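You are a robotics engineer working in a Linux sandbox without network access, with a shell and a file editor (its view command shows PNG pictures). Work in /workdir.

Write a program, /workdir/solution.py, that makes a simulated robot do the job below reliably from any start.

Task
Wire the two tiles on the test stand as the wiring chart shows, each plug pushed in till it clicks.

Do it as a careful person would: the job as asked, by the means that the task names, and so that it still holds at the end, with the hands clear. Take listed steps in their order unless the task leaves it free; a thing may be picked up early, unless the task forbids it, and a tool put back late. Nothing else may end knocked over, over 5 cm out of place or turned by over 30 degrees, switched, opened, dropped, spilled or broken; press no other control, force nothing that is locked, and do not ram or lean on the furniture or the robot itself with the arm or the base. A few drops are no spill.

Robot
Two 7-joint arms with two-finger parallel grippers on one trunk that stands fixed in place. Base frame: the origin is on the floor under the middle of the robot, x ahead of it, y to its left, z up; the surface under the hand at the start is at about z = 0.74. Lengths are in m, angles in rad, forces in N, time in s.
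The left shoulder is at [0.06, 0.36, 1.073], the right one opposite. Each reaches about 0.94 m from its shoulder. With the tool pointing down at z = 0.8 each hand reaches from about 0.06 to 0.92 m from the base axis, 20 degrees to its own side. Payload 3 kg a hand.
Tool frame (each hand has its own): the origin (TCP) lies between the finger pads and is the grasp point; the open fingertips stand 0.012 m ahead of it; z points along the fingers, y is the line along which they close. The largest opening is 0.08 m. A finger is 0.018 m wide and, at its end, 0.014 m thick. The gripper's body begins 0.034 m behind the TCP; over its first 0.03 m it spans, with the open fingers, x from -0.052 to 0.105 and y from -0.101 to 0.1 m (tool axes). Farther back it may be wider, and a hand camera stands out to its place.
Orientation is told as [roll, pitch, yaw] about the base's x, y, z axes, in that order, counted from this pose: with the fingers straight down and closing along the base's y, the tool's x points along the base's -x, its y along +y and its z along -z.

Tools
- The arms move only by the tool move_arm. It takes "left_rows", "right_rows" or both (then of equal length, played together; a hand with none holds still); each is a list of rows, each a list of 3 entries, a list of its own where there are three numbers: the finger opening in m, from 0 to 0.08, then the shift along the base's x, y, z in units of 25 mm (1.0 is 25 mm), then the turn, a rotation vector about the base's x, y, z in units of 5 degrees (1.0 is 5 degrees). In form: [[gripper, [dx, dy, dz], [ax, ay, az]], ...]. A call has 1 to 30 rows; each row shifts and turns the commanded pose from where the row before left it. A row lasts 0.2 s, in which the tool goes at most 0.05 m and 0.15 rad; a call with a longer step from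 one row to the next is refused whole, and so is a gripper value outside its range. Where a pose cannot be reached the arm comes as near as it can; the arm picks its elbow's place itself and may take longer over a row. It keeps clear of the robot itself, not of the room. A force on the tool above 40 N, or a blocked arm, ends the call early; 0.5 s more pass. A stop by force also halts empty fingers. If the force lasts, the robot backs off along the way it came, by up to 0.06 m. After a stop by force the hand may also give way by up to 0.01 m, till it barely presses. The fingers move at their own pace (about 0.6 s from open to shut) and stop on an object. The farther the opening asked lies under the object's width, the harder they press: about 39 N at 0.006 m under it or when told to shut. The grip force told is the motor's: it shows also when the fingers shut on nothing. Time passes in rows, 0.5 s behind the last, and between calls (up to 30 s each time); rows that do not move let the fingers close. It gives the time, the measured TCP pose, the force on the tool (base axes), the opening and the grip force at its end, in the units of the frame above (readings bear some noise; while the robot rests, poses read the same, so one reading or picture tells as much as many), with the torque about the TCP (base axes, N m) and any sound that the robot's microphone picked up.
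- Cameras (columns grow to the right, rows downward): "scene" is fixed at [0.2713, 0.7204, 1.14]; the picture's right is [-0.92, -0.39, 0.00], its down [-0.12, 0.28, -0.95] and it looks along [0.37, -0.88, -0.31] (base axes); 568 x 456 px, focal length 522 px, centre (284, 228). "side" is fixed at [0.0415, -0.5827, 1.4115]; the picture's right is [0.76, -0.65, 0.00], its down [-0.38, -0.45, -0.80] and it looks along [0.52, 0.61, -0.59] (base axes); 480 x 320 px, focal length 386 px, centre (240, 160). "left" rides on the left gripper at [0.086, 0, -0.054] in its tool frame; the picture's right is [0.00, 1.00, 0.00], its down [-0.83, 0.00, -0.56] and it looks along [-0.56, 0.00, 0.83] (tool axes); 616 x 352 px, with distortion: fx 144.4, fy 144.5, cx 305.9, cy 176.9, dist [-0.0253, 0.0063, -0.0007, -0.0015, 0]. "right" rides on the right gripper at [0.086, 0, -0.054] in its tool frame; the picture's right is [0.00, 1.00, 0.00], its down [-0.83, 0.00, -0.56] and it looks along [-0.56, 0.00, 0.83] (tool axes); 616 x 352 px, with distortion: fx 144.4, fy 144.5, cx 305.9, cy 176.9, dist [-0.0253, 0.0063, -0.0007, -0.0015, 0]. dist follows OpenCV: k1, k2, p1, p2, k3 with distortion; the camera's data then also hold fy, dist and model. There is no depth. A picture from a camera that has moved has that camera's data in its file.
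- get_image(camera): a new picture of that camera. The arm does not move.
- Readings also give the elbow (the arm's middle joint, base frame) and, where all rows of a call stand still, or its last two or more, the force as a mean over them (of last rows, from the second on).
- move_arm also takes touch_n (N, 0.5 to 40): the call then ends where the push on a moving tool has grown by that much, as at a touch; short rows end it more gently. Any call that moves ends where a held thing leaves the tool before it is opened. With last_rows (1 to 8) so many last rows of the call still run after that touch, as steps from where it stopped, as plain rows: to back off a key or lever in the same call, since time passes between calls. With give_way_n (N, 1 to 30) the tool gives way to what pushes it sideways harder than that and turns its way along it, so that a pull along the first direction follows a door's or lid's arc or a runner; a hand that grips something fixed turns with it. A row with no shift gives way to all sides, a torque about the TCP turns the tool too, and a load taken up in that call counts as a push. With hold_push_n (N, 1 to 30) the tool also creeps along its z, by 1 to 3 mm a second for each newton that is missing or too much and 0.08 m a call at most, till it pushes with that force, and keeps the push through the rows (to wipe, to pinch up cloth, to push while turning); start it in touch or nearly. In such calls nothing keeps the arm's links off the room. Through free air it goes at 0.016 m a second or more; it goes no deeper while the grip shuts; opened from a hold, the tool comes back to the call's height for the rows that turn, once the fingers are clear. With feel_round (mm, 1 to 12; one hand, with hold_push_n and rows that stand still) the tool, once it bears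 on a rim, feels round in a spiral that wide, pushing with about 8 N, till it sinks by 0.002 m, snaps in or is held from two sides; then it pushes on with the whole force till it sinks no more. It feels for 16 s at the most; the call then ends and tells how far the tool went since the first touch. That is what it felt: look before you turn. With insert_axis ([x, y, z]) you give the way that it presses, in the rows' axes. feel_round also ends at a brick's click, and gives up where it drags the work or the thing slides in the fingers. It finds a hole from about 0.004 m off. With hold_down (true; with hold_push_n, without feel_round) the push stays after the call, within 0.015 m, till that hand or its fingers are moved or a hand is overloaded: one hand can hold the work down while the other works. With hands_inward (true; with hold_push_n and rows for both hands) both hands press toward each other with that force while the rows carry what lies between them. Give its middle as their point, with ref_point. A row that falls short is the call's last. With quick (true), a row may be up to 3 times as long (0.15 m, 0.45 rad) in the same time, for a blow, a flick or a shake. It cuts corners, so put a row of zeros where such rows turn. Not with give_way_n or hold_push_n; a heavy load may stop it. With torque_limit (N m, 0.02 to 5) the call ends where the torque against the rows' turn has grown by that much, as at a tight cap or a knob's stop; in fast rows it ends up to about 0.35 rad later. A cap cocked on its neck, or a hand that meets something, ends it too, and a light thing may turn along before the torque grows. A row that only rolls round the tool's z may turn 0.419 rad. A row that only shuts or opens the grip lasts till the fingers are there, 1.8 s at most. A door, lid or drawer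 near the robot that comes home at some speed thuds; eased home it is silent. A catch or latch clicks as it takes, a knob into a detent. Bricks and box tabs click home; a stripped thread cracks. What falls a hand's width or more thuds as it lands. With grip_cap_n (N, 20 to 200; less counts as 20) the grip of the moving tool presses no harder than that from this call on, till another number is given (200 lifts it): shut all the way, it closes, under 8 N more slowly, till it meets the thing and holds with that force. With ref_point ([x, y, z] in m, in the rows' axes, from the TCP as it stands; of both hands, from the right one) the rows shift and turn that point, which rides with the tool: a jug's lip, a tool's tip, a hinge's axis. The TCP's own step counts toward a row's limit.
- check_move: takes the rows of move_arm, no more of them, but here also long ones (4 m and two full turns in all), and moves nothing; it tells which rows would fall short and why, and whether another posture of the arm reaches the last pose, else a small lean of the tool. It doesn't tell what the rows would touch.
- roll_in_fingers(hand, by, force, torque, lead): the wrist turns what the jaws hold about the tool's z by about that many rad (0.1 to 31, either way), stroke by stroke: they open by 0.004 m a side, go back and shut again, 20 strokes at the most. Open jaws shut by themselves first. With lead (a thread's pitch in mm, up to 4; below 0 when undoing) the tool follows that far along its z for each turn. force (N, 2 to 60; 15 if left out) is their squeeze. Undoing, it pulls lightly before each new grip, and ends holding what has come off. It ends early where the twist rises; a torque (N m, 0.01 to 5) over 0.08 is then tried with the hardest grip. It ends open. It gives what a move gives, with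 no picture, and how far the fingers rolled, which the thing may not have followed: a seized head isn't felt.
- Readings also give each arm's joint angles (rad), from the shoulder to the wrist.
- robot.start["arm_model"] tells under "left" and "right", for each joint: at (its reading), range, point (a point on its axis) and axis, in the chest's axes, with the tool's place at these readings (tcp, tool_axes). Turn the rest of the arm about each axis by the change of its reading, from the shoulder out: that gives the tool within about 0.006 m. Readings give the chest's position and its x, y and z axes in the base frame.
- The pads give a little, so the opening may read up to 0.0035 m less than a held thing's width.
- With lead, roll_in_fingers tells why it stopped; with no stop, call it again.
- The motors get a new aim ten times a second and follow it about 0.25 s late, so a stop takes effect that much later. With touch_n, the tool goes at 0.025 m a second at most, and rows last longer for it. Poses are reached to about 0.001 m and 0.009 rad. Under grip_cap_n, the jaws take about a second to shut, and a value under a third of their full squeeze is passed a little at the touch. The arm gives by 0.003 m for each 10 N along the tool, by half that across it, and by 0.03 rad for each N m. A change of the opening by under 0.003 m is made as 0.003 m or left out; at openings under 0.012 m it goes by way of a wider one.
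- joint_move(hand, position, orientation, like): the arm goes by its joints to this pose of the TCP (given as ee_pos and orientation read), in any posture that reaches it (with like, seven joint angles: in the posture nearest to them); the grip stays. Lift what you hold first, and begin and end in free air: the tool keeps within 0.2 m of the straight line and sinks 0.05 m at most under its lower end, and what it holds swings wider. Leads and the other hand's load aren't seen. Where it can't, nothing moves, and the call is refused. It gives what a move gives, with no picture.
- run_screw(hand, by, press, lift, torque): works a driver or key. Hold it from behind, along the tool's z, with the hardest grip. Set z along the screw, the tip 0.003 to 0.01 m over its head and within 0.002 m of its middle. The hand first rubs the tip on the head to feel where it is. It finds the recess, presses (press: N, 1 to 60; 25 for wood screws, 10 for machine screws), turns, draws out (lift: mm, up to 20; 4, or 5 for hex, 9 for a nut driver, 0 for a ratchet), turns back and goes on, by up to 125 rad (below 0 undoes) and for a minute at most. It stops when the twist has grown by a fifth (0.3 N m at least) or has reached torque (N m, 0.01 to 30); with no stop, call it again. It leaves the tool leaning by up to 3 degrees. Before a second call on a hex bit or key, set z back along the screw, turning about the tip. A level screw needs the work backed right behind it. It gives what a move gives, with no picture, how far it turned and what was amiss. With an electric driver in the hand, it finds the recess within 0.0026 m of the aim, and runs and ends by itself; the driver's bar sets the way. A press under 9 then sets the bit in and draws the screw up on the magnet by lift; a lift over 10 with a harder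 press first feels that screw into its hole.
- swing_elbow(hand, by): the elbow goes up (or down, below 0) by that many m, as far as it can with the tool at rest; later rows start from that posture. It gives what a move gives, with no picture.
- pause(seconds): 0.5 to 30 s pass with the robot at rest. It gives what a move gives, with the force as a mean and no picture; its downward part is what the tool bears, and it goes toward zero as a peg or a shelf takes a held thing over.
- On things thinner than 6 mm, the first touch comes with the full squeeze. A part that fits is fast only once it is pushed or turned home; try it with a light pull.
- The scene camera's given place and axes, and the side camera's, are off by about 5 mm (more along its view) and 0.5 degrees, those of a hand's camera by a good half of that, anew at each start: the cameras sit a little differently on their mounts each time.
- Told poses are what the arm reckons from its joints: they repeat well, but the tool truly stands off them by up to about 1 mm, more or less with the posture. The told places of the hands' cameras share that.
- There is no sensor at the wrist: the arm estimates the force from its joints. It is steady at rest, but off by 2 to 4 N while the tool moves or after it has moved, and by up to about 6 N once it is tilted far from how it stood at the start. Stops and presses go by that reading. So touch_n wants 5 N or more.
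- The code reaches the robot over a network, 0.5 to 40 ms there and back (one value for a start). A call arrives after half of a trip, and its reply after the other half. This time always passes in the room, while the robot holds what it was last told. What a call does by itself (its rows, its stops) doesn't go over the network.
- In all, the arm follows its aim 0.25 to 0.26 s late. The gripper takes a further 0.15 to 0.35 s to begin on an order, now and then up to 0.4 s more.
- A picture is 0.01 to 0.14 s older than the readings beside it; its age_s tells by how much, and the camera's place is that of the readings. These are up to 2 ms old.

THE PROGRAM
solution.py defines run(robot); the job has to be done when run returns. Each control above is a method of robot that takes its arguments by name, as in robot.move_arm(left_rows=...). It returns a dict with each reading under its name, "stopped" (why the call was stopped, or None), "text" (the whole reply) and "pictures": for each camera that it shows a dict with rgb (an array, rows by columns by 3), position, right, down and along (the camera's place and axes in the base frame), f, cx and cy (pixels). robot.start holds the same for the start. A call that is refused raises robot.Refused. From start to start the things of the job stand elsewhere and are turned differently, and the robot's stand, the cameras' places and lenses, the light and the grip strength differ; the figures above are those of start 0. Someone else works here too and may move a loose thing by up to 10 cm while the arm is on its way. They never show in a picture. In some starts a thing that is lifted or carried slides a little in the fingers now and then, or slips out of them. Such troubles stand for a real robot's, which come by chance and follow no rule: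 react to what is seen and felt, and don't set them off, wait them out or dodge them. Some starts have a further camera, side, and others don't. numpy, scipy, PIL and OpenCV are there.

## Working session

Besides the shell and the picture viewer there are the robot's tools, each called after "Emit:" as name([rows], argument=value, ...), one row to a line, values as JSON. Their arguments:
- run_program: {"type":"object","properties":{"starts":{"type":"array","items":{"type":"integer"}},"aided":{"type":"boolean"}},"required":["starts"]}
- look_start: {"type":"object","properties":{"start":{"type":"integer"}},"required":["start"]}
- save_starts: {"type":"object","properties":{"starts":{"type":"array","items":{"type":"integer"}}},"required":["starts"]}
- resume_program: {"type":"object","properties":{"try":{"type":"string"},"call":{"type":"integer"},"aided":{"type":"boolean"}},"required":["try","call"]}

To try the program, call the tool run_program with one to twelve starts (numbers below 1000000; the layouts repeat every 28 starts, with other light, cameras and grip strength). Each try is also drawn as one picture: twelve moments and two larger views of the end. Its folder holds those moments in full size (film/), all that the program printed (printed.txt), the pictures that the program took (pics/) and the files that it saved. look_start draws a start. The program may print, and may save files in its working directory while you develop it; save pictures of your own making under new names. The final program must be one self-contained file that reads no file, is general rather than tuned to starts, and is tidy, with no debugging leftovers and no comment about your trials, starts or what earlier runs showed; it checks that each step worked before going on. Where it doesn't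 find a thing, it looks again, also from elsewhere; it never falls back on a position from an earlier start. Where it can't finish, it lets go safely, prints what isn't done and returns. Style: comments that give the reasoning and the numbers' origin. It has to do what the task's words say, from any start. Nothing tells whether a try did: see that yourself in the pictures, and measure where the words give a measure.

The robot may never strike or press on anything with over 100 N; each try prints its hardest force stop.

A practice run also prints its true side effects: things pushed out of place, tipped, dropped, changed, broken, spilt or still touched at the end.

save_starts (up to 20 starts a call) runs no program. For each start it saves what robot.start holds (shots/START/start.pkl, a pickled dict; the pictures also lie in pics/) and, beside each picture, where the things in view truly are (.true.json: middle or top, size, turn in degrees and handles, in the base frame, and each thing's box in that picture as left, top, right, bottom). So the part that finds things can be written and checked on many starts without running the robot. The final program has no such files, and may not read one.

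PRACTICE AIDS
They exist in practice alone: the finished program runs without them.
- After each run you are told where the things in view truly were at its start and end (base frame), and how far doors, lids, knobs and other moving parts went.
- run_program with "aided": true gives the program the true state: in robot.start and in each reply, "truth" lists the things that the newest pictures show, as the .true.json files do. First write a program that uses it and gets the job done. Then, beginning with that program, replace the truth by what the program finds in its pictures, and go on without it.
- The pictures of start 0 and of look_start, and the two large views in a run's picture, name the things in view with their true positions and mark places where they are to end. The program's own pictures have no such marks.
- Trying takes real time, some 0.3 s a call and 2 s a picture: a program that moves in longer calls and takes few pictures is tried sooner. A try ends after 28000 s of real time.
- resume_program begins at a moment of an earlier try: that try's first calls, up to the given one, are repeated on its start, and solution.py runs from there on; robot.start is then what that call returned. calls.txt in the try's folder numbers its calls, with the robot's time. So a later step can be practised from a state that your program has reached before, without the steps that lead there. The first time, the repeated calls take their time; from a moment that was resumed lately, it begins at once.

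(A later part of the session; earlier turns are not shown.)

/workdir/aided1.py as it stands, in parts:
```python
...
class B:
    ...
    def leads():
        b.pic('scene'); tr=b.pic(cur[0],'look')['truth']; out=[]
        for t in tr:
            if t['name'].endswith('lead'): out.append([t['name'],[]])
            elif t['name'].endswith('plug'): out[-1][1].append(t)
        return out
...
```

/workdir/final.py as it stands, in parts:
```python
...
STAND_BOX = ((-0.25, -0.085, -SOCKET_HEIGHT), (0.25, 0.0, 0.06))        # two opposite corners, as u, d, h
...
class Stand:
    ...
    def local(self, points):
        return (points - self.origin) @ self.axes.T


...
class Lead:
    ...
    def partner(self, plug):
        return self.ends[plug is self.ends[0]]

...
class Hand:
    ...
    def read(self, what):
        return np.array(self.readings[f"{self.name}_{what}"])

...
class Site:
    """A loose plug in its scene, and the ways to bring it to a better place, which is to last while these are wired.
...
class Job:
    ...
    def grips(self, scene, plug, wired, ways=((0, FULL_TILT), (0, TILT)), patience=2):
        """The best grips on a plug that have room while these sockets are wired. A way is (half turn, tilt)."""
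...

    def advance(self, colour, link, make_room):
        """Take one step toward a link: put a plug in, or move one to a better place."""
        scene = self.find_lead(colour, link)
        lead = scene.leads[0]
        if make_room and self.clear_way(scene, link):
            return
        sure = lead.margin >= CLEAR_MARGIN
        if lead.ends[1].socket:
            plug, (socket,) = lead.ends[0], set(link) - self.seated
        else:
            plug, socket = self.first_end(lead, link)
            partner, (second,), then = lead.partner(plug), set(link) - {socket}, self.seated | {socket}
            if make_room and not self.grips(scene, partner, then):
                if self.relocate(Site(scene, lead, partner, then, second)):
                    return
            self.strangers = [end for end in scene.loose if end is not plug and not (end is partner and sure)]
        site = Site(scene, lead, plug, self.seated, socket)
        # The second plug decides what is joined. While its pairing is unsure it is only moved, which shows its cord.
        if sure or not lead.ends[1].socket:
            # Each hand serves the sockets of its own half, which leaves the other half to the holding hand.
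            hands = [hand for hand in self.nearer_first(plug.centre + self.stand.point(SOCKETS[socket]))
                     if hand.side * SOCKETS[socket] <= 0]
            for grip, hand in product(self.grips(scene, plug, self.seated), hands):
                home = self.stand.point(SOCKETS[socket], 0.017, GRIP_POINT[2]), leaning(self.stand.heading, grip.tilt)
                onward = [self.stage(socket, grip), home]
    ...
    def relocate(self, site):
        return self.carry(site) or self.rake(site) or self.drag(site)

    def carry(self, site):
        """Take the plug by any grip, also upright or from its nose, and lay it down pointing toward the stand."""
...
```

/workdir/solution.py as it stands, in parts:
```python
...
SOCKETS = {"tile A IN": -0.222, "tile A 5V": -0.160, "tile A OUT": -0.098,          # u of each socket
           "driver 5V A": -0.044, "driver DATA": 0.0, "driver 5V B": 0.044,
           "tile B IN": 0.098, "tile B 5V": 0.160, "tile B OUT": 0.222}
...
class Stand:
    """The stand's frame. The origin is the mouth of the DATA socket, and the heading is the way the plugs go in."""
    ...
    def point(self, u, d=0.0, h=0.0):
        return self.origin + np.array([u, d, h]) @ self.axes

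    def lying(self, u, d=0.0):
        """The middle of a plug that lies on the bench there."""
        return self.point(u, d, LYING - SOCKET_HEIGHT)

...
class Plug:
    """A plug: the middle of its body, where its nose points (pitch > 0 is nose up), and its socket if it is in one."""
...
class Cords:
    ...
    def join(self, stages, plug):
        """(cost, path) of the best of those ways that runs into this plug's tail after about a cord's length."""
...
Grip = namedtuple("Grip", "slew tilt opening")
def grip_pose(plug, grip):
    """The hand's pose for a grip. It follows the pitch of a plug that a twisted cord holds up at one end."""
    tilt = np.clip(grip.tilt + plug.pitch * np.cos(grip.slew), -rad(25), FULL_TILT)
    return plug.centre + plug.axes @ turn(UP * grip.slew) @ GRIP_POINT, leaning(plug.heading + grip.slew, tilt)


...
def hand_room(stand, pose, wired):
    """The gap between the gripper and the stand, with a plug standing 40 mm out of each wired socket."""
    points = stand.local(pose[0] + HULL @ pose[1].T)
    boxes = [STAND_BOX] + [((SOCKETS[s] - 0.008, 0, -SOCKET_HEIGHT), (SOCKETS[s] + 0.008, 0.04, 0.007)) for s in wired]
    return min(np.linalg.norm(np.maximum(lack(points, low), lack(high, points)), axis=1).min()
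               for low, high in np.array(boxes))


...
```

```bash
cd /workdir && ls fin && cat mk.sh && grep -n "^class \|^def " solution.py && sed -n '/^def grip_pose/,/^class Job/p' solution.py | head -260
```

```text
a_base.py
b_vision.py
c_hand.py
d_plan.py
e_job.py
cd /workdir && cat fin/a_base.py fin/b_vision.py fin/c_hand.py fin/d_plan.py fin/e_job.py > final.py && python3 -c "import final" && awk 'length>120{print FILENAME": "FNR": "length}' final.py
58:def along(heading):
62:def wrap(angle):
66:def lack(value, wanted):
71:def turn(vector):
75:def turn_between(a, b):
79:def leaning(heading, tilt):
84:def at_height(pose, z):
88:def shifted(pose, shift):
92:def between(a, b, step, angle):
99:def box_points(*spans):
105:def lattice(origin, a, b, span_a, span_b, step):
111:class Stand:
130:class Plug:
147:def ramp(x, zero, one):
151:def distance_to(mask):
155:def colour_cast(rgb):
167:class Camera:
180:class View:
244:def search_stand(view):
263:def socket_pattern(colour):
273:def sight_sockets(view, stand, names):
294:def sockets_in_place(view, stand):
300:def fit_stand(stand, sightings, doubt, camera=None):
332:def prism(length, width, height=None):
345:def passing_distance(rays, offset, edges):
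356:class Patch:
394:def fit_plug(guess, views, spread, close=False, pale=False):
416:def likeliest(plugs):
420:def hidden_from(eye, stand, points, seated):
431:def find_plugs(view, stand, colour, seated):
480:class Cords:
539:def cord_offset(view, colour, point, heading):
546:class Lead:
567:def find_leads(view, stand, colour, seated, strangers=()):
624:class Setback(Exception):
628:class Arm:
709:class Hand:
827:def grip_pose(plug, grip):
833:def in_rectangle(points, place, heading, ahead, aside):
838:def under_fingers(points, place, heading, opening):
843:def under_camera(points, place, heading):
848:def hand_room(stand, pose, wired):
856:def cord_room(stand, points, wired):
872:def beyond_reach(stand, points, wired):
879:class Scene:
894:class Site:
996:class Job:
1487:def run(robot):
def grip_pose(plug, grip):
    """The hand's pose for a grip. It follows the pitch of a plug that a twisted cord holds up at one end."""
    tilt = np.clip(grip.tilt + plug.pitch * np.cos(grip.slew), -rad(25), FULL_TILT)
    return plug.centre + plug.axes @ turn(UP * grip.slew) @ GRIP_POINT, leaning(plug.heading + grip.slew, tilt)


def in_rectangle(points, place, heading, ahead, aside):
    x, y, _ = ((points - place) @ turn(UP * heading)).T
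    return ((x > ahead[0]) & (x < ahead[1]) & (np.abs(y) < aside)).any()


def under_fingers(points, place, heading, opening):
    """The fingertips are 18 mm wide and 14 mm thick; 2 to 3 mm are added all round."""
    return in_rectangle(points, place, heading, (-0.012, 0.015), opening / 2 + 0.016)


def under_camera(points, place, heading):
    """At the full lean, the camera's edge 0.12 m behind the TCP comes down to below the top of a lying plug."""
    return in_rectangle(points, place, heading, (-0.13, -0.1), 0.025)


def hand_room(stand, pose, wired):
    """The gap between the gripper and the stand, with a plug standing 40 mm out of each wired socket."""
    points = stand.local(pose[0] + HULL @ pose[1].T)
    boxes = [STAND_BOX] + [((SOCKETS[s] - 0.008, 0, -SOCKET_HEIGHT), (SOCKETS[s] + 0.008, 0.04, 0.007)) for s in wired]
    return min(np.linalg.norm(np.maximum(lack(points, low), lack(high, points)), axis=1).min()
               for low, high in np.array(boxes))


def cord_room(stand, points, wired):
    """How far points on the bench are from being under the cords of wired sockets; below 0 inside a loop."""
    u, d, _ = np.moveaxis(stand.local(points), -1, 0)
    room = np.ones_like(u)
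    for _, link in CHART:
        ends = [SOCKETS[socket] for socket in link if socket in wired]
        if len(ends) == 1:      # the cord comes straight out, and is down on the bench after 0.1 m
            room = np.minimum(room, np.hypot(u - ends[0], np.maximum(d - 0.1, 0)))
        elif ends:              # half an ellipse, not quite as deep as the cord would reach if it were drawn to a V
            half, drop = abs(ends[1] - ends[0]) / 2, SOCKET_HEIGHT - LYING
            depth = 0.85 * np.sqrt((CORD / 2) ** 2 - half ** 2 - drop ** 2)
            x, y = u - np.mean(ends), np.maximum(d - 0.04, 1e-6)
            room = np.minimum(room, np.hypot(x, y) * (1 - 1 / np.hypot(x / half, y / depth)))
    return room


def beyond_reach(stand, points, wired):
    """How far points are, at the least, from any place that a cord wired at both ends could be drawn to."""
    u, d, _ = np.moveaxis(stand.local(points), -1, 0)
    ways = [sum(np.hypot(u - SOCKETS[socket], d - 0.04) for socket in link) for _, link in CHART if set(link) <= wired]
    return (np.min([np.ones_like(u), *ways], 0) - CORD) / 2


class Scene:
    """What one view from above shows on the bench. The first lead is the one that is being wired."""

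    def __init__(self, view, stand, leads):
        self.view, self.stand, self.leads = view, stand, leads
        self.loose = [plug for lead in leads for plug in lead.ends if not plug.socket]

    def plug_points(self, but=None):
        outlines = [plug.centre + FOOTPRINT @ plug.axes.T for plug in self.loose if plug is not but]
        return np.vstack([np.empty((0, 3)), *outlines])

    def cord_points(self, but=None):
        return np.vstack([lead.path_from(but)[6:] if but in lead.ends else lead.path for lead in self.leads])


class Site:
    """A loose plug in its scene, and the ways to bring it to a better place, which is to last while these are wired.

    A place's fault is in metres of detour: a wish counts a few times the distance by which it is missed, a must 20
    times or more.
    """

    def __init__(self, scene, lead, plug, wired, socket=None):
        self.scene, self.stand, self.plug, self.wired = scene, scene.stand, plug, wired
        self.path, self.partner = lead.path_from(plug), lead.partner(plug)
        self.toward = self.stand.lying(SOCKETS[socket], 0.1) if socket else plug.centre
        # A map of the distance to the nearest other plug or cord, as far out as is safely short of the bench's edge.
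        self.step, self.span = 0.002, (-0.45, 0.45)
        points = lattice(self.stand.lying(0), self.stand.right, -self.stand.inward, self.span, (0, 0.27), self.step)
        empty = (sum(scene.view.sample(colour, points - UP * 0.005) for colour in COLOURS) < 0.5).astype(np.uint8)
        cv2.polylines(empty, [self.cells(self.path).round().astype(np.int32)], False, 1, 6)
        cv2.circle(empty, self.cells(plug.centre).round().astype(int).tolist(), 12, 1, -1)
        self.gaps = distance_to(empty == 0) * self.step
        self.places = points[::5, ::5].reshape(-1, 3)

    def cells(self, points):
        return (self.stand.local(points)[..., :2] - (self.span[0], 0)) / self.step

    def gap(self, points):
        return map_coordinates(self.gaps, self.cells(np.atleast_2d(points)).T[::-1], order=1, mode="nearest")

    def fault(self, places):
        u, d, _ = self.stand.local(places).T
        span = np.linalg.norm(places - self.partner.centre, axis=1)
        # It must lie clear of the wired cords, far enough out for the gripper to turn, and before the stand.
        fault = 20 * (lack(cord_room(self.stand, places, self.wired), 0.04) + lack(d, 0.095) + lack(ASIDE, np.abs(u)))
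        # It should lie well out, with room for the fingers, and near where it has to go.
        fault += 3 * lack(0.16, d) + 5 * lack(self.gap(places), 0.035) + np.linalg.norm(places - self.toward, axis=1)
        # The cord must stay slack from a seated partner; a loose partner should be neither crowded nor pulled along.
        return fault + (20 * lack(0.25, span) if self.partner.socket else 3 * lack(span, 0.07) + lack(0.2, span))

    def spots(self):
        """The four best places, apart from each other, in case the arm cannot reach the first."""
        faults, spots = self.fault(self.places), []
        for _ in range(4):
            spots.append(self.places[faults.argmin()])
            faults[np.linalg.norm(self.places - spots[-1], axis=1) < 0.045] = np.inf
        return spots

    def drags(self, seated):
        """(where to pinch the cord, its heading there, where to take it), best first. The plug trails behind."""
        stand, places, drags = self.stand, self.places, []
        offsets = self.plug.centre - places
        distances, (u, d, _) = np.linalg.norm(offsets, axis=1), stand.local(places).T
        for k in range(3, len(self.path) - 6, 2):
            point, trail = self.path[k], TAIL + (k + 1) * STRIDE
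            faults = self.fault(places + offsets * np.minimum(1, trail / np.maximum(distances, 1e-6))[:, None])
            faults += 0.3 * np.linalg.norm(places - point, axis=1)
            # The hand must stay before the stand and off the wired cords, and go far enough to take the plug along.
            faults += 20 * (lack(d, 0.08) + lack(ASIDE, np.abs(u)) + lack(distances, trail + 0.02))
            for share in (0.3, 0.6, 1):
                passed = point + share * (places - point)
                room = np.minimum(cord_room(stand, passed, seated), beyond_reach(stand, passed, seated))
                faults += 20 * lack(room, CORD_GAP / 2)
            if self.partner.socket:     # a taut cord would pull the stand along
                outlet = self.partner.centre - TAIL * stand.inward
                faults += 40 * lack(CORD - k * STRIDE - 0.025, np.linalg.norm(places - outlet, axis=1))
            # The pinch needs room, also from the cord's own other parts, and a short trail is steered best.
            rest = np.r_[self.path[:max(k - 8, 0)], self.path[k + 8:]]
            gap = min(self.gap(point)[0], np.linalg.norm(rest - point, axis=1).min())
            fault = faults.min() + 40 * lack(cord_room(stand, point, seated), ROOM) + 15 * lack(gap, 0.025)
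            # A wired cord in the pinch would drag the stand away, with less force than the arm can feel.
            fault += 0.5 * trail + 100 * lack(beyond_reach(stand, point, seated), CORD_GAP / 2)
            if self.partner.socket:     # farther from the plug the cord may be on its way up to the socket
                fault += 8 * lack(0.09, trail)
            course = self.path[k - 2] - self.path[k + 2]
            drags.append((fault, point, np.arctan2(course[1], course[0]), places[faults.argmin()]))
        return [drag[1:] for drag in sorted(drags, key=lambda drag: drag[0])]

    def rakes(self, seated):
        """(from, to) for the shut fingertips, to draw out a plug that lies crosswise within 0.14 m of the stand."""
        stand, rakes = self.stand, []
        things = np.vstack([self.scene.plug_points(), self.scene.cord_points()])
        gain = 0.14 - stand.local(self.plug.centre)[1]
        if gain < 0.015 or abs(wrap(self.plug.heading - stand.heading)) < rad(45):
            return []
        # The tips go down behind the body or else behind the cord, which gives the more the farther from the plug.
        for k, point in enumerate([self.plug.centre - 0.008 * self.plug.axes[:, 0], *self.path[:17:4]]):
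            u, d, _ = stand.local(point)
            behind = [stand.point(u, d - back) for back in np.arange(0.018, 0.05, 0.004)]
            free = [p for p in behind if not under_fingers(things, p - 0.003 * stand.inward, stand.heading, 0.004)]
            goal = stand.point(u, min(d + gain + 0.015 * (k - 1), 0.22))
            if free and cord_room(stand, np.linspace(free[0], goal, 6), seated).min() > 0.02:
                rakes.append((free[0], goal))
        return rakes


# ----------------------------------------------------------------------------------------------------------------------
# The job
# ----------------------------------------------------------------------------------------------------------------------

HOLD_DOWN = 24          # on the stand's top: its friction then takes a plug's push, and the arm's stop is 16 N away
GIVE = 0.0003           # the arm's give for each newton, from the robot's description
# Where to aim in turn, as u and h from the socket's middle: twice at the middle, then round it by what it forgives.
AIMS = ((0, 0), (0, 0), (0, 0.002), (0, -0.002), (0.002, 0), (-0.002, 0))


class Job:
```

```bash
cd /workdir && cat off.py e14.py; head -5 runs/039_start215/calls.txt
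```

```text
import json,glob,cv2,numpy as np,final as F
np.set_printoptions(precision=3,suppress=True,linewidth=200)
def pic(run,n):
    p=glob.glob(f'{run}/pics/{n:03d}_*.png'); p=[x for x in p if 'left' in x or 'right' in x][0] if n else p
    return load(p)
def load(p):
    d=json.load(open(p[:-3]+'json')); d['rgb']=cv2.imread(p)[...,::-1].copy(); d['hand']=p[:-4].split('_')[-1]; return d
A=np.array([[0,1,0],[-0.83,0,-0.56],[-0.56,0,0.83]]); A=F.Rotation.from_matrix(A).as_matrix(); P=np.array([0.086,0,-0.054])
def tool(d):
    axes=F.Rotation.from_matrix([d['right'],d['down'],d['along']]).as_matrix(); R=axes.T@A
    return np.array(d['position'])-R@P,R
class Run:
    def __init__(s,run):
        s.run=run; s.cam={}; s.stand={}
        for h in('left','right'):
            d=load(f'{run}/pics/000_{h}.png'); s.cam[h]=F.Camera(d,tool(d))
        s.ns=sorted({int(p.split('/')[-1].split('_')[0]) for p in glob.glob(run+'/pics/*.png')}-{0})
        _,st=F.search_stand(s.view(s.ns[0]))
        for h in('left','right'):
            V=[s.view(n) for n in s.ns[1:13] if pic(run,n)['hand']==h]; t=st
            for k in range(3):
                t,m=F.fit_stand(t,[x for v in (V if k else V[:2]) for x in F.sight_sockets(v,t,F.SOCKETS)],0.02,s.cam[h] if k else None)
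            s.stand[h]=t
    def view(s,n):
        d=pic(s.run,n); return F.View(d['rgb'],s.cam[d['hand']],tool(d))
import sys,glob,pickle,numpy as np,final as F
from off import *
class J(F.Job):
    def __init__(s,st): s.stand=st; s.reached_for=[]
for run in sys.argv[1:]:
    R=Run(run); V={n:R.view(n) for n in R.ns}; H={n:pic(run,n)['hand'] for n in R.ns}; later=set(); O=[]
    for n in R.ns[::-1]:
        v,st=V[n],R.stand[H[n]]; u,d,h=st.local(v.tool[0])
        if h>0.03: later|={x[1] for x in F.sight_sockets(v,st,F.SOCKETS)}
        if abs(h-0.13)>0.006 or np.linalg.norm(F.turn_between(v.tool[1],F.leaning(st.heading,F.rad(-10))))>0.05: continue
        O.insert(0,(n,set(F.SOCKETS)-later-{'tile B OUT'}))
    for (n,a),(m,b) in zip(O,O[1:]):
        if len(b-a)!=1: continue
        (s,)=b-a; c,link=[x for x in F.CHART if s in x[1]][0]
        if set(link)<=b: continue
        st=R.stand[H[m]]; j=J(st); LB=F.find_leads(V[m],st,c,b); L=[l for l in LB if l.ends[1].socket==s]
        st0=R.stand[H[n]]; LA=F.find_leads(V[n],st0,c,a)
        if not L or not LA: print(run[-9:],s,'?'); continue
        p=L[0].ends[0]; sc=F.Scene(V[m],st,LB); g=j.grips(sc,p,b)
        lead=max(LA,key=lambda l:(-1 if 'A' in link[0] and 'B' not in link[1] else 1)*j.across(l)); e,so=j.first_end(lead,link); q=lead.partner(e)
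        f=lambda p:f"{st.local(p.centre)[0]:+.2f} {st.local(p.centre)[1]:.2f} {np.degrees(F.wrap(p.heading-st.heading)):+4.0f}"
        print(run[-9:],int(run.split('start')[1])%28,f'{s:12s}',so==s,f(q),'->',f(p),'grips',len(g),'' if g else '<<<<'); sys.stdout.flush()
1 1.9 s joint_move
2 3.6 s joint_move
3 4.3 s move_arm
4 4.4 s get_image
5 5.8 s joint_move
```

```bash
cd /workdir && nproc && export OMP_NUM_THREADS=1 && time (ls -d runs/03[789]_* | xargs -P 4 -n 1 python3 e14.py > /tmp/e14.txt 2>&1); grep "5V" /tmp/e14.txt | sort -k2,2n
```

```text
2
_start196 0 tile A 5V    True -0.26 0.23  +35 -> -0.26 0.22  +92 grips 8 
_start196 0 tile B 5V    True +0.33 0.02  +28 -> +0.32 0.02  -32 grips 8 
_start208 tile B 5V ?
_start214 driver 5V A ?
_start197 1 tile A 5V    True -0.30 0.04  -18 -> -0.30 0.03  +22 grips 4 
_start197 1 tile B 5V    True +0.31 0.18  -40 -> +0.31 0.18  -75 grips 8 
_start198 2 tile A 5V    True -0.29 0.12  +18 -> -0.29 0.12  +47 grips 8 
_start198 2 tile B 5V    True +0.39 -0.02   +1 -> +0.36 0.00  -46 grips 0 <<<<
_start199 3 driver 5V A  True -0.21 0.15  +21 -> -0.20 0.14  +61 grips 8 
_start199 3 tile B 5V    True +0.07 0.15  +31 -> +0.06 0.15  +47 grips 8 
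_start200 4 tile A 5V    True -0.38 -0.01  -24 -> -0.35 0.00  +45 grips 0 <<<<
_start200 4 tile B 5V    True +0.25 0.15  -14 -> +0.25 0.15  -46 grips 8 
_start201 5 tile A 5V    True -0.37 0.01   -2 -> -0.36 0.01  +48 grips 4 
_start201 5 tile B 5V    True +0.29 0.16   -9 -> +0.29 0.16  -61 grips 8 
_start202 6 tile A 5V    True -0.27 0.15  +20 -> -0.27 0.14  +48 grips 8 
_start202 6 tile B 5V    True +0.37 0.08  +13 -> +0.36 0.07  -56 grips 8 
_start203 7 tile A 5V    True -0.29 0.16  +13 -> -0.29 0.16  +62 grips 8 
_start203 7 tile B 5V    True +0.33 0.14  -28 -> +0.33 0.14  -63 grips 8 
_start204 8 tile A 5V    True -0.31 0.19   -4 -> -0.31 0.18  +72 grips 8 
_start204 8 tile B 5V    True +0.25 0.13   +2 -> +0.25 0.12  -33 grips 8 
_start205 9 tile A 5V    True -0.30 0.10  -31 -> -0.29 0.09  +34 grips 8 
_start205 9 tile B 5V    True +0.28 0.17  -17 -> +0.28 0.17  -65 grips 8 
_start206 10 tile A 5V    True -0.29 0.12  +11 -> -0.28 0.11  +42 grips 8 
_start206 10 tile B 5V    True +0.39 0.06   -3 -> +0.38 0.06  -62 grips 8 
_start207 11 tile A 5V    True -0.34 0.04  -28 -> -0.33 0.04  +36 grips 0 <<<<
_start207 11 tile B 5V    True +0.28 0.20  -38 -> +0.28 0.20  -76 grips 8 
_start208 12 tile A 5V    True -0.07 0.14  -15 -> -0.06 0.13  -40 grips 8 
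_start209 13 tile A 5V    True -0.37 0.07  -12 -> -0.36 0.07  +55 grips 8 
_start209 13 tile B 5V    True +0.08 0.18   -6 -> +0.09 0.17  +57 grips 8 
_start210 14 tile A 5V    True -0.24 0.10   +6 -> -0.24 0.10  +19 grips 8 
_start210 14 tile B 5V    True +0.41 0.01  +32 -> +0.37 0.03  -53 grips 8 
_start211 15 tile A 5V    True -0.23 0.14   +1 -> -0.23 0.13  +32 grips 8 
_start211 15 tile B 5V    True +0.28 0.16  -41 -> +0.28 0.16  -59 grips 8 
_start212 16 tile A 5V    True -0.29 0.01  -24 -> -0.29 0.01  +15 grips 0 <<<<
_start212 16 tile B 5V    True +0.27 0.15  +14 -> +0.26 0.14  -45 grips 8 
_start213 17 tile A 5V    True -0.11 0.14   +5 -> -0.11 0.14  -39 grips 8 
_start213 17 tile B 5V    True +0.29 0.14  -26 -> +0.29 0.13  -49 grips 8 
_start214 18 tile B 5V    True +0.08 0.16  +21 -> +0.08 0.15  +59 grips 8 
_start215 19 tile A 5V    True -0.33 0.06   +2 -> -0.32 0.05  +46 grips 0 <<<<
_start215 19 tile B 5V    True +0.25 0.18  -15 -> +0.25 0.17  -60 grips 8 
_start216 20 tile A 5V    True -0.27 0.19  -18 -> -0.26 0.17  +63 grips 8 
_start216 20 tile B 5V    True +0.34 0.05   -4 -> +0.34 0.05  -43 grips 8 
_start217 21 tile A 5V    True -0.25 0.11  +12 -> -0.25 0.11  +29 grips 8 
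_start217 21 tile B 5V    True +0.30 0.12  +38 -> +0.29 0.11  -44 grips 8 
_start218 22 tile A 5V    True -0.37 0.11  +32 -> -0.37 0.11  +66 grips 8 
_start218 22 tile B 5V    True +0.11 0.13  +16 -> +0.11 0.13  +31 grips 8 
_start219 23 tile A 5V    True -0.28 0.08  -31 -> -0.28 0.08  +26 grips 8 
_start219 23 tile B 5V    True +0.32 0.04  +25 -> +0.32 0.03  -32 grips 8 
_start220 24 tile A 5V    True -0.28 0.10   +6 -> -0.28 0.10  +35 grips 8 
_start220 24 tile B 5V    True +0.09 0.14  +13 -> +0.09 0.13  +35 grips 8 
_start221 25 tile A 5V    True -0.28 0.09  -31 -> -0.27 0.09  +29 grips 8 
_start221 25 tile B 5V    True +0.07 0.15  +30 -> +0.07 0.15  +48 grips 8 
_start222 26 driver 5V A  True -0.12 0.17  +14 -> -0.12 0.16  +50 grips 8 
_start222 26 tile B 5V    True +0.05 0.17  +26 -> +0.05 0.17  +47 grips 8 
_start223 27 driver 5V A  True +0.02 0.15  +70 -> +0.00 0.15  -51 grips 0 <<<<
_start223 27 tile B 5V    True +0.36 0.09  +31 -> +0.35 0.08  -54 grips 8 
real	3m20.148s
user	6m20.436s
sys	0m11.697s
```

```bash
cd /workdir && sed -n 808,832p solution.py && cat > e15.py <<'E'
import numpy as np, final as F
from numpy import radians as rad
st=F.Stand([0.7,0,F.TABLE+F.SOCKET_HEIGHT],0.0)
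Y={s for c,l in F.CHART if c=='yellow' for s in l}
rows=[]
for line in open('/tmp/e14.txt'):
    if '->' not in line: continue
    a,b=line.split('->'); t=a.split(); lay=int(t[1]); name=' '.join(t[2:-4]); u,d,h=map(float,t[-3:]); tb=b.split(); ha=float(tb[2]); g=int(tb[4])
    wired={name}|(Y if '5V' in name else set())
    if name in('tile B 5V','driver 5V B'): wired|={'tile A 5V','driver 5V A'}
    if name in('tile A OUT','tile B IN'): wired|={'tile A IN','driver DATA'}
    c=st.lying(u,d); away=c-st.point(F.SOCKETS[name],0.17); hp=np.arctan2(away[1],away[0])
    p=F.Plug('red',c,hp)
    room=[max(F.hand_room(st,F.grip_pose(p,F.Grip(s*rad(k),t,0.03)),wired) for s in(1,-1) for t in(F.TILT,F.FULL_TILT)) for k in(0,12,24,36)]
    if min(room)<0.02: rows.append((lay,name,u,d,h,round(np.degrees(hp)),ha,g,np.round(np.array(room)*1e3)))
for r in sorted(rows,key=lambda r:r[:2]): print(*r)
E
python3 e15.py
```

```text
# close on the middle of the body.
GRIP_POINT = np.array([-0.004, 0, 0.0085])
ROOM = 0.022            # between a plug's middle and a hanging cord: half a body, and half the cord's uncertainty
ASIDE = 0.33            # how far to either side things are laid: the stand's half length and a gripper's half width

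# The gripper in its tool frame: body (front, rear and the bulge opposite the camera), camera and half-open fingers.
HULL = np.vstack([box_points((-0.022, 0.022), (-0.101, 0.101), (-0.046, -0.034)),
                  box_points((-0.032, 0.032), (-0.101, 0.101), (-0.11, -0.058)),
                  box_points((-0.052, -0.03), (-0.03, 0.03), (-0.08, -0.044)),
                  box_points((0.075, 0.11), (-0.02, 0.02), (-0.09, -0.05)),
                  box_points((-0.009, 0.009), (-0.033, 0.033), (-0.034, 0.012))])
# A plug from above in its own frame: the body, and the line from strain relief to nose.
FOOTPRINT = np.vstack([box_points((-0.014, 0.014), (-0.008, 0.008), (0, 0)),
                       box_points((-TAIL, TAIL), (-0.004, 0.004), (0, 0))])

# A way to take a plug. The slew turns the hand off the plug's heading; the closing pads then turn the plug in line.
Grip = namedtuple("Grip", "slew tilt opening")


def grip_pose(plug, grip):
    """The hand's pose for a grip. It follows the pitch of a plug that a twisted cord holds up at one end."""
    tilt = np.clip(grip.tilt + plug.pitch * np.cos(grip.slew), -rad(25), FULL_TILT)
    return plug.centre + plug.axes @ turn(UP * grip.slew) @ GRIP_POINT, leaning(plug.heading + grip.slew, tilt)


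0 tile A IN -0.09 0.09 10.0 -59 -31.0 8 [ 4. 16. 29. 33.]
0 tile B 5V 0.33 0.02 28.0 -49 -32.0 8 [0. 0. 0. 0.]
0 tile B IN 0.02 0.09 3.0 44 16.0 8 [ 0.  0. 17. 30.]
1 tile A 5V -0.3 0.04 -18.0 47 22.0 4 [0. 0. 0. 0.]
1 tile B IN 0.04 0.1 -23.0 40 6.0 8 [ 4. 23. 40. 41.]
2 driver DATA -0.12 0.06 -5.0 47 7.0 8 [ 0.  1. 10. 13.]
2 tile A 5V -0.29 0.12 18.0 69 47.0 8 [ 0.  1.  9. 26.]
2 tile A OUT 0.05 0.15 -34.0 -82 -53.0 8 [14. 17. 24. 39.]
2 tile B 5V 0.39 -0.02 1.0 -50 -46.0 0 [17. 26. 16. 30.]
3 driver 5V A -0.21 0.15 21.0 83 61.0 8 [19. 37. 47. 50.]
3 tile A IN -0.1 0.06 4.0 -48 -2.0 8 [ 0.  1. 11. 15.]
3 tile B 5V 0.07 0.15 31.0 77 47.0 8 [11. 19. 36. 43.]
3 tile B IN -0.0 0.12 -4.0 63 26.0 8 [11. 18. 20. 34.]
4 driver DATA -0.12 0.09 7.0 56 32.0 8 [ 4. 14. 20. 23.]
4 tile A 5V -0.38 -0.01 -24.0 51 45.0 0 [ 7. 16. 11. 22.]
4 tile B IN -0.03 0.15 -2.0 81 52.0 8 [11. 16. 30. 51.]
5 tile A 5V -0.37 0.01 -2.0 53 48.0 4 [ 0.  8.  9. 17.]
5 tile B IN 0.01 0.11 19.0 56 28.0 8 [ 3.  6. 17. 36.]
6 driver DATA 0.13 0.07 -5.0 -52 3.0 0 [ 0.  4. 21. 25.]
6 tile A 5V -0.27 0.15 20.0 80 48.0 8 [15. 17. 26. 44.]
6 tile B 5V 0.37 0.08 13.0 -67 -56.0 8 [20. 34. 45. 44.]
6 tile B IN 0.19 0.06 4.0 -40 -11.0 8 [ 0.  0.  0. 13.]
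7 driver DATA -0.12 0.07 2.0 50 23.0 8 [ 0.  6. 13. 15.]
7 tile B IN 0.03 0.1 -7.0 44 12.0 8 [ 0. 11. 30. 41.]
8 tile A IN -0.09 0.05 3.0 -48 -18.0 8 [ 0.  0.  9. 22.]
8 tile B 5V 0.25 0.13 2.0 -66 -33.0 8 [15. 20. 23. 39.]
8 tile B IN 0.02 0.1 -13.0 48 16.0 8 [ 0.  0. 20. 40.]
9 driver DATA -0.16 0.08 6.0 61 34.0 8 [ 0.  4. 20. 38.]
9 tile A 5V -0.3 0.1 -31.0 63 34.0 8 [ 0.  0.  1. 14.]
9 tile B IN 0.03 0.14 15.0 66 34.0 8 [15. 18. 32. 50.]
10 driver DATA -0.1 0.1 4.0 55 28.0 8 [ 1.  7. 10. 27.]
10 tile A 5V -0.29 0.12 11.0 69 42.0 8 [ 0.  1.  9. 26.]
10 tile B IN 0.19 0.1 -5.0 -53 -26.0 8 [ 0.  3. 11. 31.]
11 driver DATA -0.1 0.12 -29.0 63 30.0 8 [12. 19. 21. 33.]
11 tile A 5V -0.34 0.04 -28.0 54 36.0 0 [0. 0. 0. 4.]
11 tile B IN 0.05 0.06 -29.0 24 -14.0 6 [ 0.  9. 13.  8.]
12 tile A 5V -0.07 0.14 -15.0 -72 -40.0 8 [ 4. 20. 29. 41.]
12 tile A IN -0.08 0.06 -4.0 -52 -15.0 8 [ 0.  0. 12. 30.]
12 tile B IN 0.04 0.09 10.0 36 11.0 8 [ 5. 19. 35. 29.]
13 tile A 5V -0.37 0.07 -12.0 65 55.0 8 [14. 28. 26. 36.]
13 tile A IN -0.12 0.13 -33.0 -69 -40.0 8 [17. 26. 29. 37.]
13 tile B IN -0.01 0.11 -3.0 61 34.0 8 [ 9. 18. 21. 29.]
14 driver DATA -0.07 0.07 -12.0 35 5.0 8 [ 0.  0. 15. 31.]
14 tile A 5V -0.24 0.1 6.0 49 19.0 8 [ 0.  0. 18. 33.]
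14 tile B IN 0.19 0.06 2.0 -40 -14.0 8 [ 0.  0.  0. 13.]
15 driver DATA -0.06 0.12 -21.0 50 19.0 8 [ 2. 21. 42. 59.]
15 tile A 5V -0.23 0.14 1.0 67 32.0 8 [15. 18. 31. 49.]
15 tile B IN 0.06 0.08 -14.0 23 -17.0 8 [16. 16. 20. 23.]
16 driver DATA -0.09 0.11 25.0 56 32.0 8 [ 3.  7. 16. 35.]
16 tile A 5V -0.29 0.01 -24.0 39 15.0 0 [0. 0. 0. 0.]
16 tile B IN 0.06 0.07 -17.0 21 -21.0 8 [10. 11. 13. 12.]
17 driver DATA 0.08 0.08 -16.0 -42 -23.0 8 [ 0.  0. 12. 31.]
17 tile A 5V -0.11 0.14 5.0 -59 -39.0 8 [13. 28. 47. 61.]
17 tile B IN 0.04 0.07 -3.0 30 4.0 8 [ 0.  9. 14. 11.]
18 driver DATA -0.09 0.1 -10.0 52 3.0 8 [ 0.  1. 12. 32.]
18 tile B 5V 0.08 0.16 21.0 83 59.0 8 [20. 25. 39. 46.]
18 tile B IN 0.05 0.08 13.0 28 12.0 8 [ 9. 22. 22. 23.]
19 driver DATA -0.1 0.12 -21.0 63 -7.0 8 [12. 19. 21. 33.]
19 tile A 5V -0.33 0.06 2.0 57 46.0 0 [0. 0. 0. 0.]
19 tile B IN 0.04 0.06 -6.0 28 -0.0 4 [0. 2. 9. 6.]
20 driver DATA -0.12 0.1 -18.0 60 27.0 8 [10. 19. 25. 27.]
20 tile B 5V 0.34 0.05 -4.0 -56 -43.0 8 [ 0.  0.  2. 16.]
20 tile B IN 0.18 0.07 20.0 -39 -6.0 8 [ 0.  0.  6. 25.]
21 driver DATA 0.11 0.11 7.0 -61 -24.0 8 [10. 19. 23. 29.]
21 tile A 5V -0.25 0.11 12.0 56 29.0 8 [ 3.  7. 16. 35.]
22 tile A IN -0.08 0.08 18.0 -58 -28.0 8 [ 0.  8. 24. 38.]
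22 tile B 5V 0.11 0.13 16.0 51 31.0 8 [12. 33. 53. 64.]
22 tile B IN -0.06 0.14 25.0 79 47.0 8 [ 7. 12. 17. 31.]
23 driver DATA -0.15 0.08 11.0 59 34.0 8 [ 0.  6. 22. 40.]
23 tile A 5V -0.28 0.08 -31.0 53 26.0 8 [ 0.  0.  3. 19.]
23 tile B 5V 0.32 0.04 25.0 -51 -32.0 8 [ 0.  0.  0. 14.]
23 tile B IN 0.02 0.11 16.0 52 24.0 8 [ 0.  4. 22. 43.]
24 driver DATA -0.13 0.07 5.0 52 26.0 8 [ 0.  4. 21. 25.]
24 tile A 5V -0.28 0.1 6.0 60 35.0 8 [ 0.  0. 10. 27.]
24 tile B 5V 0.09 0.14 13.0 67 35.0 8 [15. 18. 31. 49.]
24 tile B IN 0.01 0.13 22.0 66 31.0 8 [14. 19. 23. 40.]
25 driver DATA -0.15 0.1 2.0 65 38.0 8 [ 8. 19. 34. 51.]
25 tile A 5V -0.28 0.09 -31.0 56 29.0 8 [ 0.  0.  9. 23.]
25 tile B 5V 0.07 0.15 30.0 77 48.0 8 [11. 19. 36. 43.]
25 tile B IN 0.04 0.11 -15.0 44 8.0 8 [ 7. 24. 43. 50.]
26 driver DATA -0.08 0.12 -4.0 58 28.0 8 [ 5.  7. 23. 42.]
26 tile B IN 0.16 0.08 18.0 -35 12.0 8 [ 0. 10. 26. 31.]
27 driver 5V A 0.02 0.15 70.0 -73 -51.0 0 [14. 23. 34. 50.]
27 driver DATA -0.05 0.12 -3.0 45 -1.0 8 [16. 35. 54. 56.]
27 tile B IN 0.21 0.1 -7.0 -58 -31.0 8 [ 6. 14. 19. 24.]
```

```bash
cd /workdir && cp fin/e_job.py old/e_job037.py && python3 - <<'E'
p='fin/e_job.py'; s=open(p).read()
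old='''            partner, (second,), then = lead.partner(plug), set(link) - {socket}, self.seated | {socket}
            if make_room and not self.grips(scene, partner, then):
                if self.relocate(Site(scene, lead, partner, then, second)):
                    return
            self.strangers = [end for end in scene.loose if end is not plug and not (end is partner and sure)]
'''
new='''            partner, (second,) = lead.partner(plug), set(link) - {socket}
            if make_room and self.free_partner(scene, partner, self.seated | {socket}, second):
                return
            self.strangers = [end for end in scene.loose if end is not plug and not (end is partner and sure)]
'''
assert old in s; s=s.replace(old,new)
old='''    def advance(self, colour, link, make_room):
'''
new='''    def free_partner(self, scene, partner, wired, socket):
        """Move a lead's second plug if it would be hard to get at once the first is in. Tells whether it did."""
        if not self.grips(scene, partner, wired):
            return self.relocate(Site(scene, scene.leads[0], partner, wired, socket))
        # Beside the stand's end, the cord would swing its tail toward the stand, where the gripper's body has no room.
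        u, d, _ = self.stand.local(partner.centre)
        return abs(u) > STAND_BOX[1][0] and d < 0.07 and self.carry(Site(scene, scene.leads[0], partner, wired))

    def advance(self, colour, link, make_room):
'''
s=s.replace(old,new); open(p,'w').write(s)
E
sh mk.sh && cp final.py solution.py && diff old/final037.py solution.py
```

```text
1166a1167,1174
>     def free_partner(self, scene, partner, wired, socket):
>         """Move a lead's second plug if it would be hard to get at once the first is in. Tells whether it did."""
>         if not self.grips(scene, partner, wired):
>             return self.relocate(Site(scene, scene.leads[0], partner, wired, socket))
>         # Beside the stand's end, the cord would swing its tail toward the stand, where the gripper's body has no room.
>         u, d, _ = self.stand.local(partner.centre)
>         return abs(u) > STAND_BOX[1][0] and d < 0.07 and self.carry(Site(scene, scene.leads[0], partner, wired))
> 
1178,1181c1186,1188
<             partner, (second,), then = lead.partner(plug), set(link) - {socket}, self.seated | {socket}
<             if make_room and not self.grips(scene, partner, then):
<                 if self.relocate(Site(scene, lead, partner, then, second)):
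<                     return
---
>             partner, (second,) = lead.partner(plug), set(link) - {socket}
>             if make_room and self.free_partner(scene, partner, self.seated | {socket}, second):
>                 return
```

Emit:
run_program(starts=[226,228,235,240,243])

```text
start 226: the program ran to its end; ended at 634 s after 417 calls; force stops 0; side effects: none; picture: runs/040_start226/film.png
truly, at the start (base frame, m): power lead middle [0.432, 0.231, 0.743]; power plug middle [0.49, 0.32, 0.747], turned -60.0 degrees; power plug middle [0.538, 0.237, 0.747], turned -60.0 degrees; data lead middle [0.474, 0.104, 0.743]; data plug middle [0.571, 0.15, 0.747], turned -91.0 degrees; data plug middle [0.57, 0.054, 0.747], turned -91.0 degrees; data lead middle [0.4, 0.02, 0.744]; data plug middle [0.496, 0.07, 0.747], turned -89.0 degrees; data plug middle [0.497, -0.026, 0.747], turned -89.0 degrees; power lead middle [0.592, -0.31, 0.743]; power plug middle [0.68, -0.252, 0.747], turned -83.0 degrees; power plug middle [0.691, -0.347, 0.747], turned -83.0 degrees; thumb nut middle [0.54, 0.468, 0.747], turned -90.0 degrees; tile test stand middle [0.68, 0.042, 0.801], turned -85.0 degrees; thumb nut middle [0.47, 0.468, 0.747], turned -90.0 degrees; buzzer middle [0.54, 0.53, 0.753], turned -90.0 degrees
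truly, at the end (base frame, m): power lead middle [0.537, 0.128, 0.787]; power plug middle [0.619, 0.081, 0.802], turned -86.0 degrees; power plug middle [0.609, 0.195, 0.802], turned -83.0 degrees; data lead middle [0.539, 0.14, 0.779]; data plug middle [0.604, 0.257, 0.802], turned -83.0 degrees; data plug middle [0.625, 0.038, 0.802], turned -87.0 degrees; data lead middle [0.546, 0.031, 0.775]; data plug middle [0.616, 0.134, 0.802], turned -83.0 degrees; data plug middle [0.634, -0.06, 0.802], turned -85.0 degrees; power lead middle [0.556, -0.046, 0.795]; power plug middle [0.638, -0.122, 0.801], turned -86.0 degrees; power plug middle [0.626, -0.007, 0.802], turned -84.0 degrees; thumb nut middle [0.47, 0.468, 0.747], turned -90.0 degrees; thumb nut middle [0.54, 0.468, 0.747], turned -90.0 degrees; controller card middle [0.468, 0.53, 0.747], turned -90.0 degrees; buzzer middle [0.54, 0.53, 0.753], turned -90.0 degrees
All four leads clicked home.

start 228: the program ran to its end; ended at 612 s after 404 calls; force stops 0; side effects: none; picture: runs/040_start228/film.png
truly, at the start (base frame, m): power lead middle [0.694, 0.325, 0.743]; power plug middle [0.8, 0.329, 0.747], turned -115.0 degrees; power plug middle [0.76, 0.242, 0.747], turned -115.0 degrees; data lead middle [0.622, 0.031, 0.743]; data plug middle [0.711, 0.071, 0.747], turned -83.0 degrees; data plug middle [0.722, -0.025, 0.747], turned -83.0 degrees; data lead middle [0.551, -0.069, 0.743]; data plug middle [0.649, -0.025, 0.747], turned -92.0 degrees; data plug middle [0.645, -0.121, 0.747], turned -92.0 degrees; power lead middle [0.571, -0.229, 0.743]; power plug middle [0.674, -0.205, 0.747], turned -104.0 degrees; power plug middle [0.652, -0.298, 0.747], turned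 -104.0 degrees
truly, at the end (base frame, m): power lead middle [0.696, 0.056, 0.783]; power plug middle [0.783, -0.004, 0.802], turned -90.0 degrees; power plug middle [0.781, 0.111, 0.801], turned 92.0 degrees; data lead middle [0.708, 0.068, 0.78]; data plug middle [0.781, 0.173, 0.802], turned -87.0 degrees; data plug middle [0.786, -0.048, 0.802], turned -91.0 degrees; data lead middle [0.702, -0.049, 0.784]; data plug middle [0.784, 0.049, 0.802], turned -88.0 degrees; data plug middle [0.787, -0.146, 0.802], turned -90.0 degrees; power lead middle [0.708, -0.139, 0.789]; power plug middle [0.786, -0.208, 0.802], turned -91.0 degrees; power plug middle [0.784, -0.092, 0.802], turned -89.0 degrees; thumb nut middle [0.62, 0.418, 0.747], turned -90.0 degrees; controller card middle [0.618, 0.48, 0.747], turned -90.0 degrees; sign surround middle [0.53, 0.585, 0.752], turned -90.0 degrees; red dot matrix block middle [0.618, 0.545, 0.747], turned -80.0 degrees
tile A 5V - driver 5V A: the plug sits askew in the fingers
All four leads clicked home.

start 235: the program ran to its end; ended at 598 s after 402 calls; force stops 0; side effects: none; picture: runs/040_start235/film.png
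truly, at the start (base frame, m): power lead middle [0.581, 0.353, 0.743]; power plug middle [0.687, 0.35, 0.747], turned -118.0 degrees; power plug middle [0.642, 0.266, 0.747], turned -118.0 degrees; data lead middle [0.519, 0.102, 0.743]; data plug middle [0.627, 0.101, 0.747], turned -117.0 degrees; data plug middle [0.583, 0.015, 0.747], turned -117.0 degrees; data lead middle [0.578, -0.045, 0.743]; data plug middle [0.69, -0.038, 0.747], turned -118.0 degrees; data plug middle [0.645, -0.123, 0.747], turned -118.0 degrees; power lead middle [0.509, -0.178, 0.743]; power plug middle [0.614, -0.194, 0.747], turned -126.0 degrees; power plug middle [0.558, -0.272, 0.747], turned -126.0 degrees; thumb nut middle [0.57, 0.468, 0.747], turned -90.0 degrees; tile test stand middle [0.786, 0.014, 0.801], turned -87.0 degrees; thumb nut middle [0.64, 0.468, 0.747], turned -90.0 degrees
truly, at the end (base frame, m): power lead middle [0.645, 0.111, 0.79]; power plug middle [0.727, 0.056, 0.802], turned -90.0 degrees; power plug middle [0.721, 0.171, 0.802], turned -85.0 degrees; data lead middle [0.648, 0.119, 0.783]; data plug middle [0.72, 0.233, 0.802], turned -85.0 degrees; data plug middle [0.731, 0.012, 0.802], turned -90.0 degrees; data lead middle [0.646, 0.003, 0.786]; data plug middle [0.726, 0.109, 0.802], turned -86.0 degrees; data plug middle [0.735, -0.086, 0.802], turned -89.0 degrees; power lead middle [0.657, -0.081, 0.784]; power plug middle [0.736, -0.148, 0.802], turned -89.0 degrees; power plug middle [0.732, -0.032, 0.802], turned -87.0 degrees; thumb nut middle [0.57, 0.468, 0.747], turned -90.0 degrees; controller card middle [0.568, 0.53, 0.747], turned -90.0 degrees; thumb nut middle [0.64, 0.468, 0.747], turned -90.0 degrees; buzzer middle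 [0.64, 0.53, 0.753], turned -90.0 degrees
tile A OUT - tile B IN: the plug slipped out of the fingers
All four leads clicked home.

start 240: the program ran to its end; ended at 697 s after 467 calls; force stops 0; side effects: none; picture: runs/040_start240/film.png
truly, at the start (base frame, m): power lead middle [0.651, 0.275, 0.743]; power plug middle [0.757, 0.275, 0.747], turned -117.0 degrees; power plug middle [0.714, 0.189, 0.747], turned -117.0 degrees; data lead middle [0.574, 0.004, 0.744]; data plug middle [0.656, 0.078, 0.747], turned -67.0 degrees; data plug middle [0.677, -0.013, 0.747], turned -73.0 degrees; data lead middle [0.592, -0.099, 0.743]; data plug middle [0.696, -0.082, 0.747], turned -107.0 degrees; data plug middle [0.671, -0.174, 0.747], turned -108.0 degrees; power lead middle [0.516, -0.261, 0.743]; power plug middle [0.596, -0.193, 0.747], turned -76.0 degrees; power plug middle [0.619, -0.286, 0.747], turned -76.0 degrees; tile test stand middle [0.81, -0.018, 0.801], turned -90.0 degrees
truly, at the end (base frame, m): power lead middle [0.663, 0.088, 0.784]; power plug middle [0.753, 0.026, 0.802], turned 90.0 degrees; power plug middle [0.753, 0.142, 0.802], turned 90.0 degrees; data lead middle [0.678, 0.093, 0.783]; data plug middle [0.756, 0.204, 0.802], turned -88.0 degrees; data plug middle [0.755, -0.017, 0.802], turned -92.0 degrees; data lead middle [0.684, -0.014, 0.777]; data plug middle [0.754, -0.115, 0.802], turned -92.0 degrees; data plug middle [0.756, 0.08, 0.802], turned -89.0 degrees; power lead middle [0.675, -0.108, 0.783]; power plug middle [0.751, -0.177, 0.802], turned -92.0 degrees; power plug middle [0.753, -0.062, 0.802], turned -90.0 degrees; thumb nut middle [0.62, 0.418, 0.747], turned -90.0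 degrees; controller card middle [0.618, 0.48, 0.747], turned -90.0 degrees; sign surround middle [0.53, 0.585, 0.752], turned -90.0 degrees; red dot matrix block middle [0.618, 0.545, 0.747], turned -80.0 degrees
All four leads clicked home.

start 243: the program ran to its end; ended at 612 s after 424 calls; force stops 0; side effects: none; picture: runs/040_start243/film.png
truly, at the start (base frame, m): power lead middle [0.571, 0.284, 0.743]; power plug middle [0.664, 0.335, 0.747], turned -88.0 degrees; power plug middle [0.668, 0.239, 0.747], turned -88.0 degrees; data lead middle [0.505, 0.09, 0.743]; data plug middle [0.612, 0.101, 0.747], turned -111.0 degrees; data plug middle [0.578, 0.011, 0.747], turned -111.0 degrees; data lead middle [0.581, -0.077, 0.743]; data plug middle [0.68, -0.035, 0.747], turned -93.0 degrees; data plug middle [0.674, -0.131, 0.747], turned -93.0 degrees; power lead middle [0.479, -0.178, 0.743]; power plug middle [0.582, -0.153, 0.747], turned -103.0 degrees; power plug middle [0.561, -0.246, 0.747], turned -103.0 degrees; thumb nut middle [0.64, 0.468, 0.747], turned -90.0 degrees; thumb nut middle [0.57, 0.468, 0.747], turned -90.0 degrees; buzzer middle [0.64, 0.53, 0.753], turned -90.0 degrees; controller card middle [0.568, 0.53, 0.747], turned -90.0 degrees
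truly, at the end (base frame, m): power lead middle [0.638, 0.105, 0.789]; power plug middle [0.718, 0.052, 0.802], turned -90.0 degrees; power plug middle [0.714, 0.167, 0.802], turned -86.0 degrees; data lead middle [0.639, 0.116, 0.784]; data plug middle [0.714, 0.229, 0.802], turned -87.0 degrees; data plug middle [0.721, 0.008, 0.802], turned -90.0 degrees; data lead middle [0.636, 0.005, 0.786]; data plug middle [0.718, 0.105, 0.802], turned -86.0 degrees; data plug middle [0.724, -0.09, 0.802], turned -89.0 degrees; power lead middle [0.645, -0.086, 0.784]; power plug middle [0.725, -0.152, 0.802], turned -89.0 degrees; power plug middle [0.72, -0.037, 0.802], turned -88.0 degrees; thumb nut middle [0.57, 0.468, 0.747], turned -90.0 degrees; controller card middle [0.568, 0.53, 0.747], turned -90.0 degrees; thumb nut middle [0.64, 0.468, 0.747], turned -90.0 degrees; buzzer middle [0.64, 0.53, 0.753], turned -90.0 degrees
All four leads clicked home.
```

```bash
cd /workdir && cat mp.py e13.py; export OMP_NUM_THREADS=1; python3 e13.py runs/040_start240 30 70
```

```text
import sys,cv2,glob,numpy as np
run,cols,sc=sys.argv[1],int(sys.argv[2]),float(sys.argv[3]); T=[]
for n in sys.argv[4:]:
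    p=glob.glob(f'{run}/pics/{int(n):03d}_*.png')[0]; im=cv2.resize(cv2.imread(p)[::-1,::-1],None,fx=sc,fy=sc,interpolation=cv2.INTER_CUBIC)
    cv2.putText(im,p.split('/')[-1][:-4],(5,20),0,0.6,(255,255,255),2); T.append(im)
while len(T)%cols: T.append(T[0]*0)
cv2.imwrite('v/m.png',np.vstack([np.hstack(T[i:i+cols]) for i in range(0,len(T),cols)]))
import sys,numpy as np,final as F
from off import *
run=sys.argv[1]; R=Run(run)
print('; '.join(f"{m}{pic(run,m)['hand'][0]} {R.stand['left'].local(tool(pic(run,m))[0]).round(2)}" for m in R.ns if int(sys.argv[2])<=m<=int(sys.argv[3])))
33r [0.12 0.08 0.13]; 36r [0.1  0.06 0.08]; 40r [0.06 0.1  0.06]; 43r [0.06 0.05 0.02]; 46r [0.16 0.05 0.02]; 50r [0.16 0.1  0.06]; 56l [-0.07  0.13  0.13]; 59l [-0.2   0.14  0.13]; 63l [-0.07  0.23  0.13]; 68r [0.06 0.14 0.13]
```

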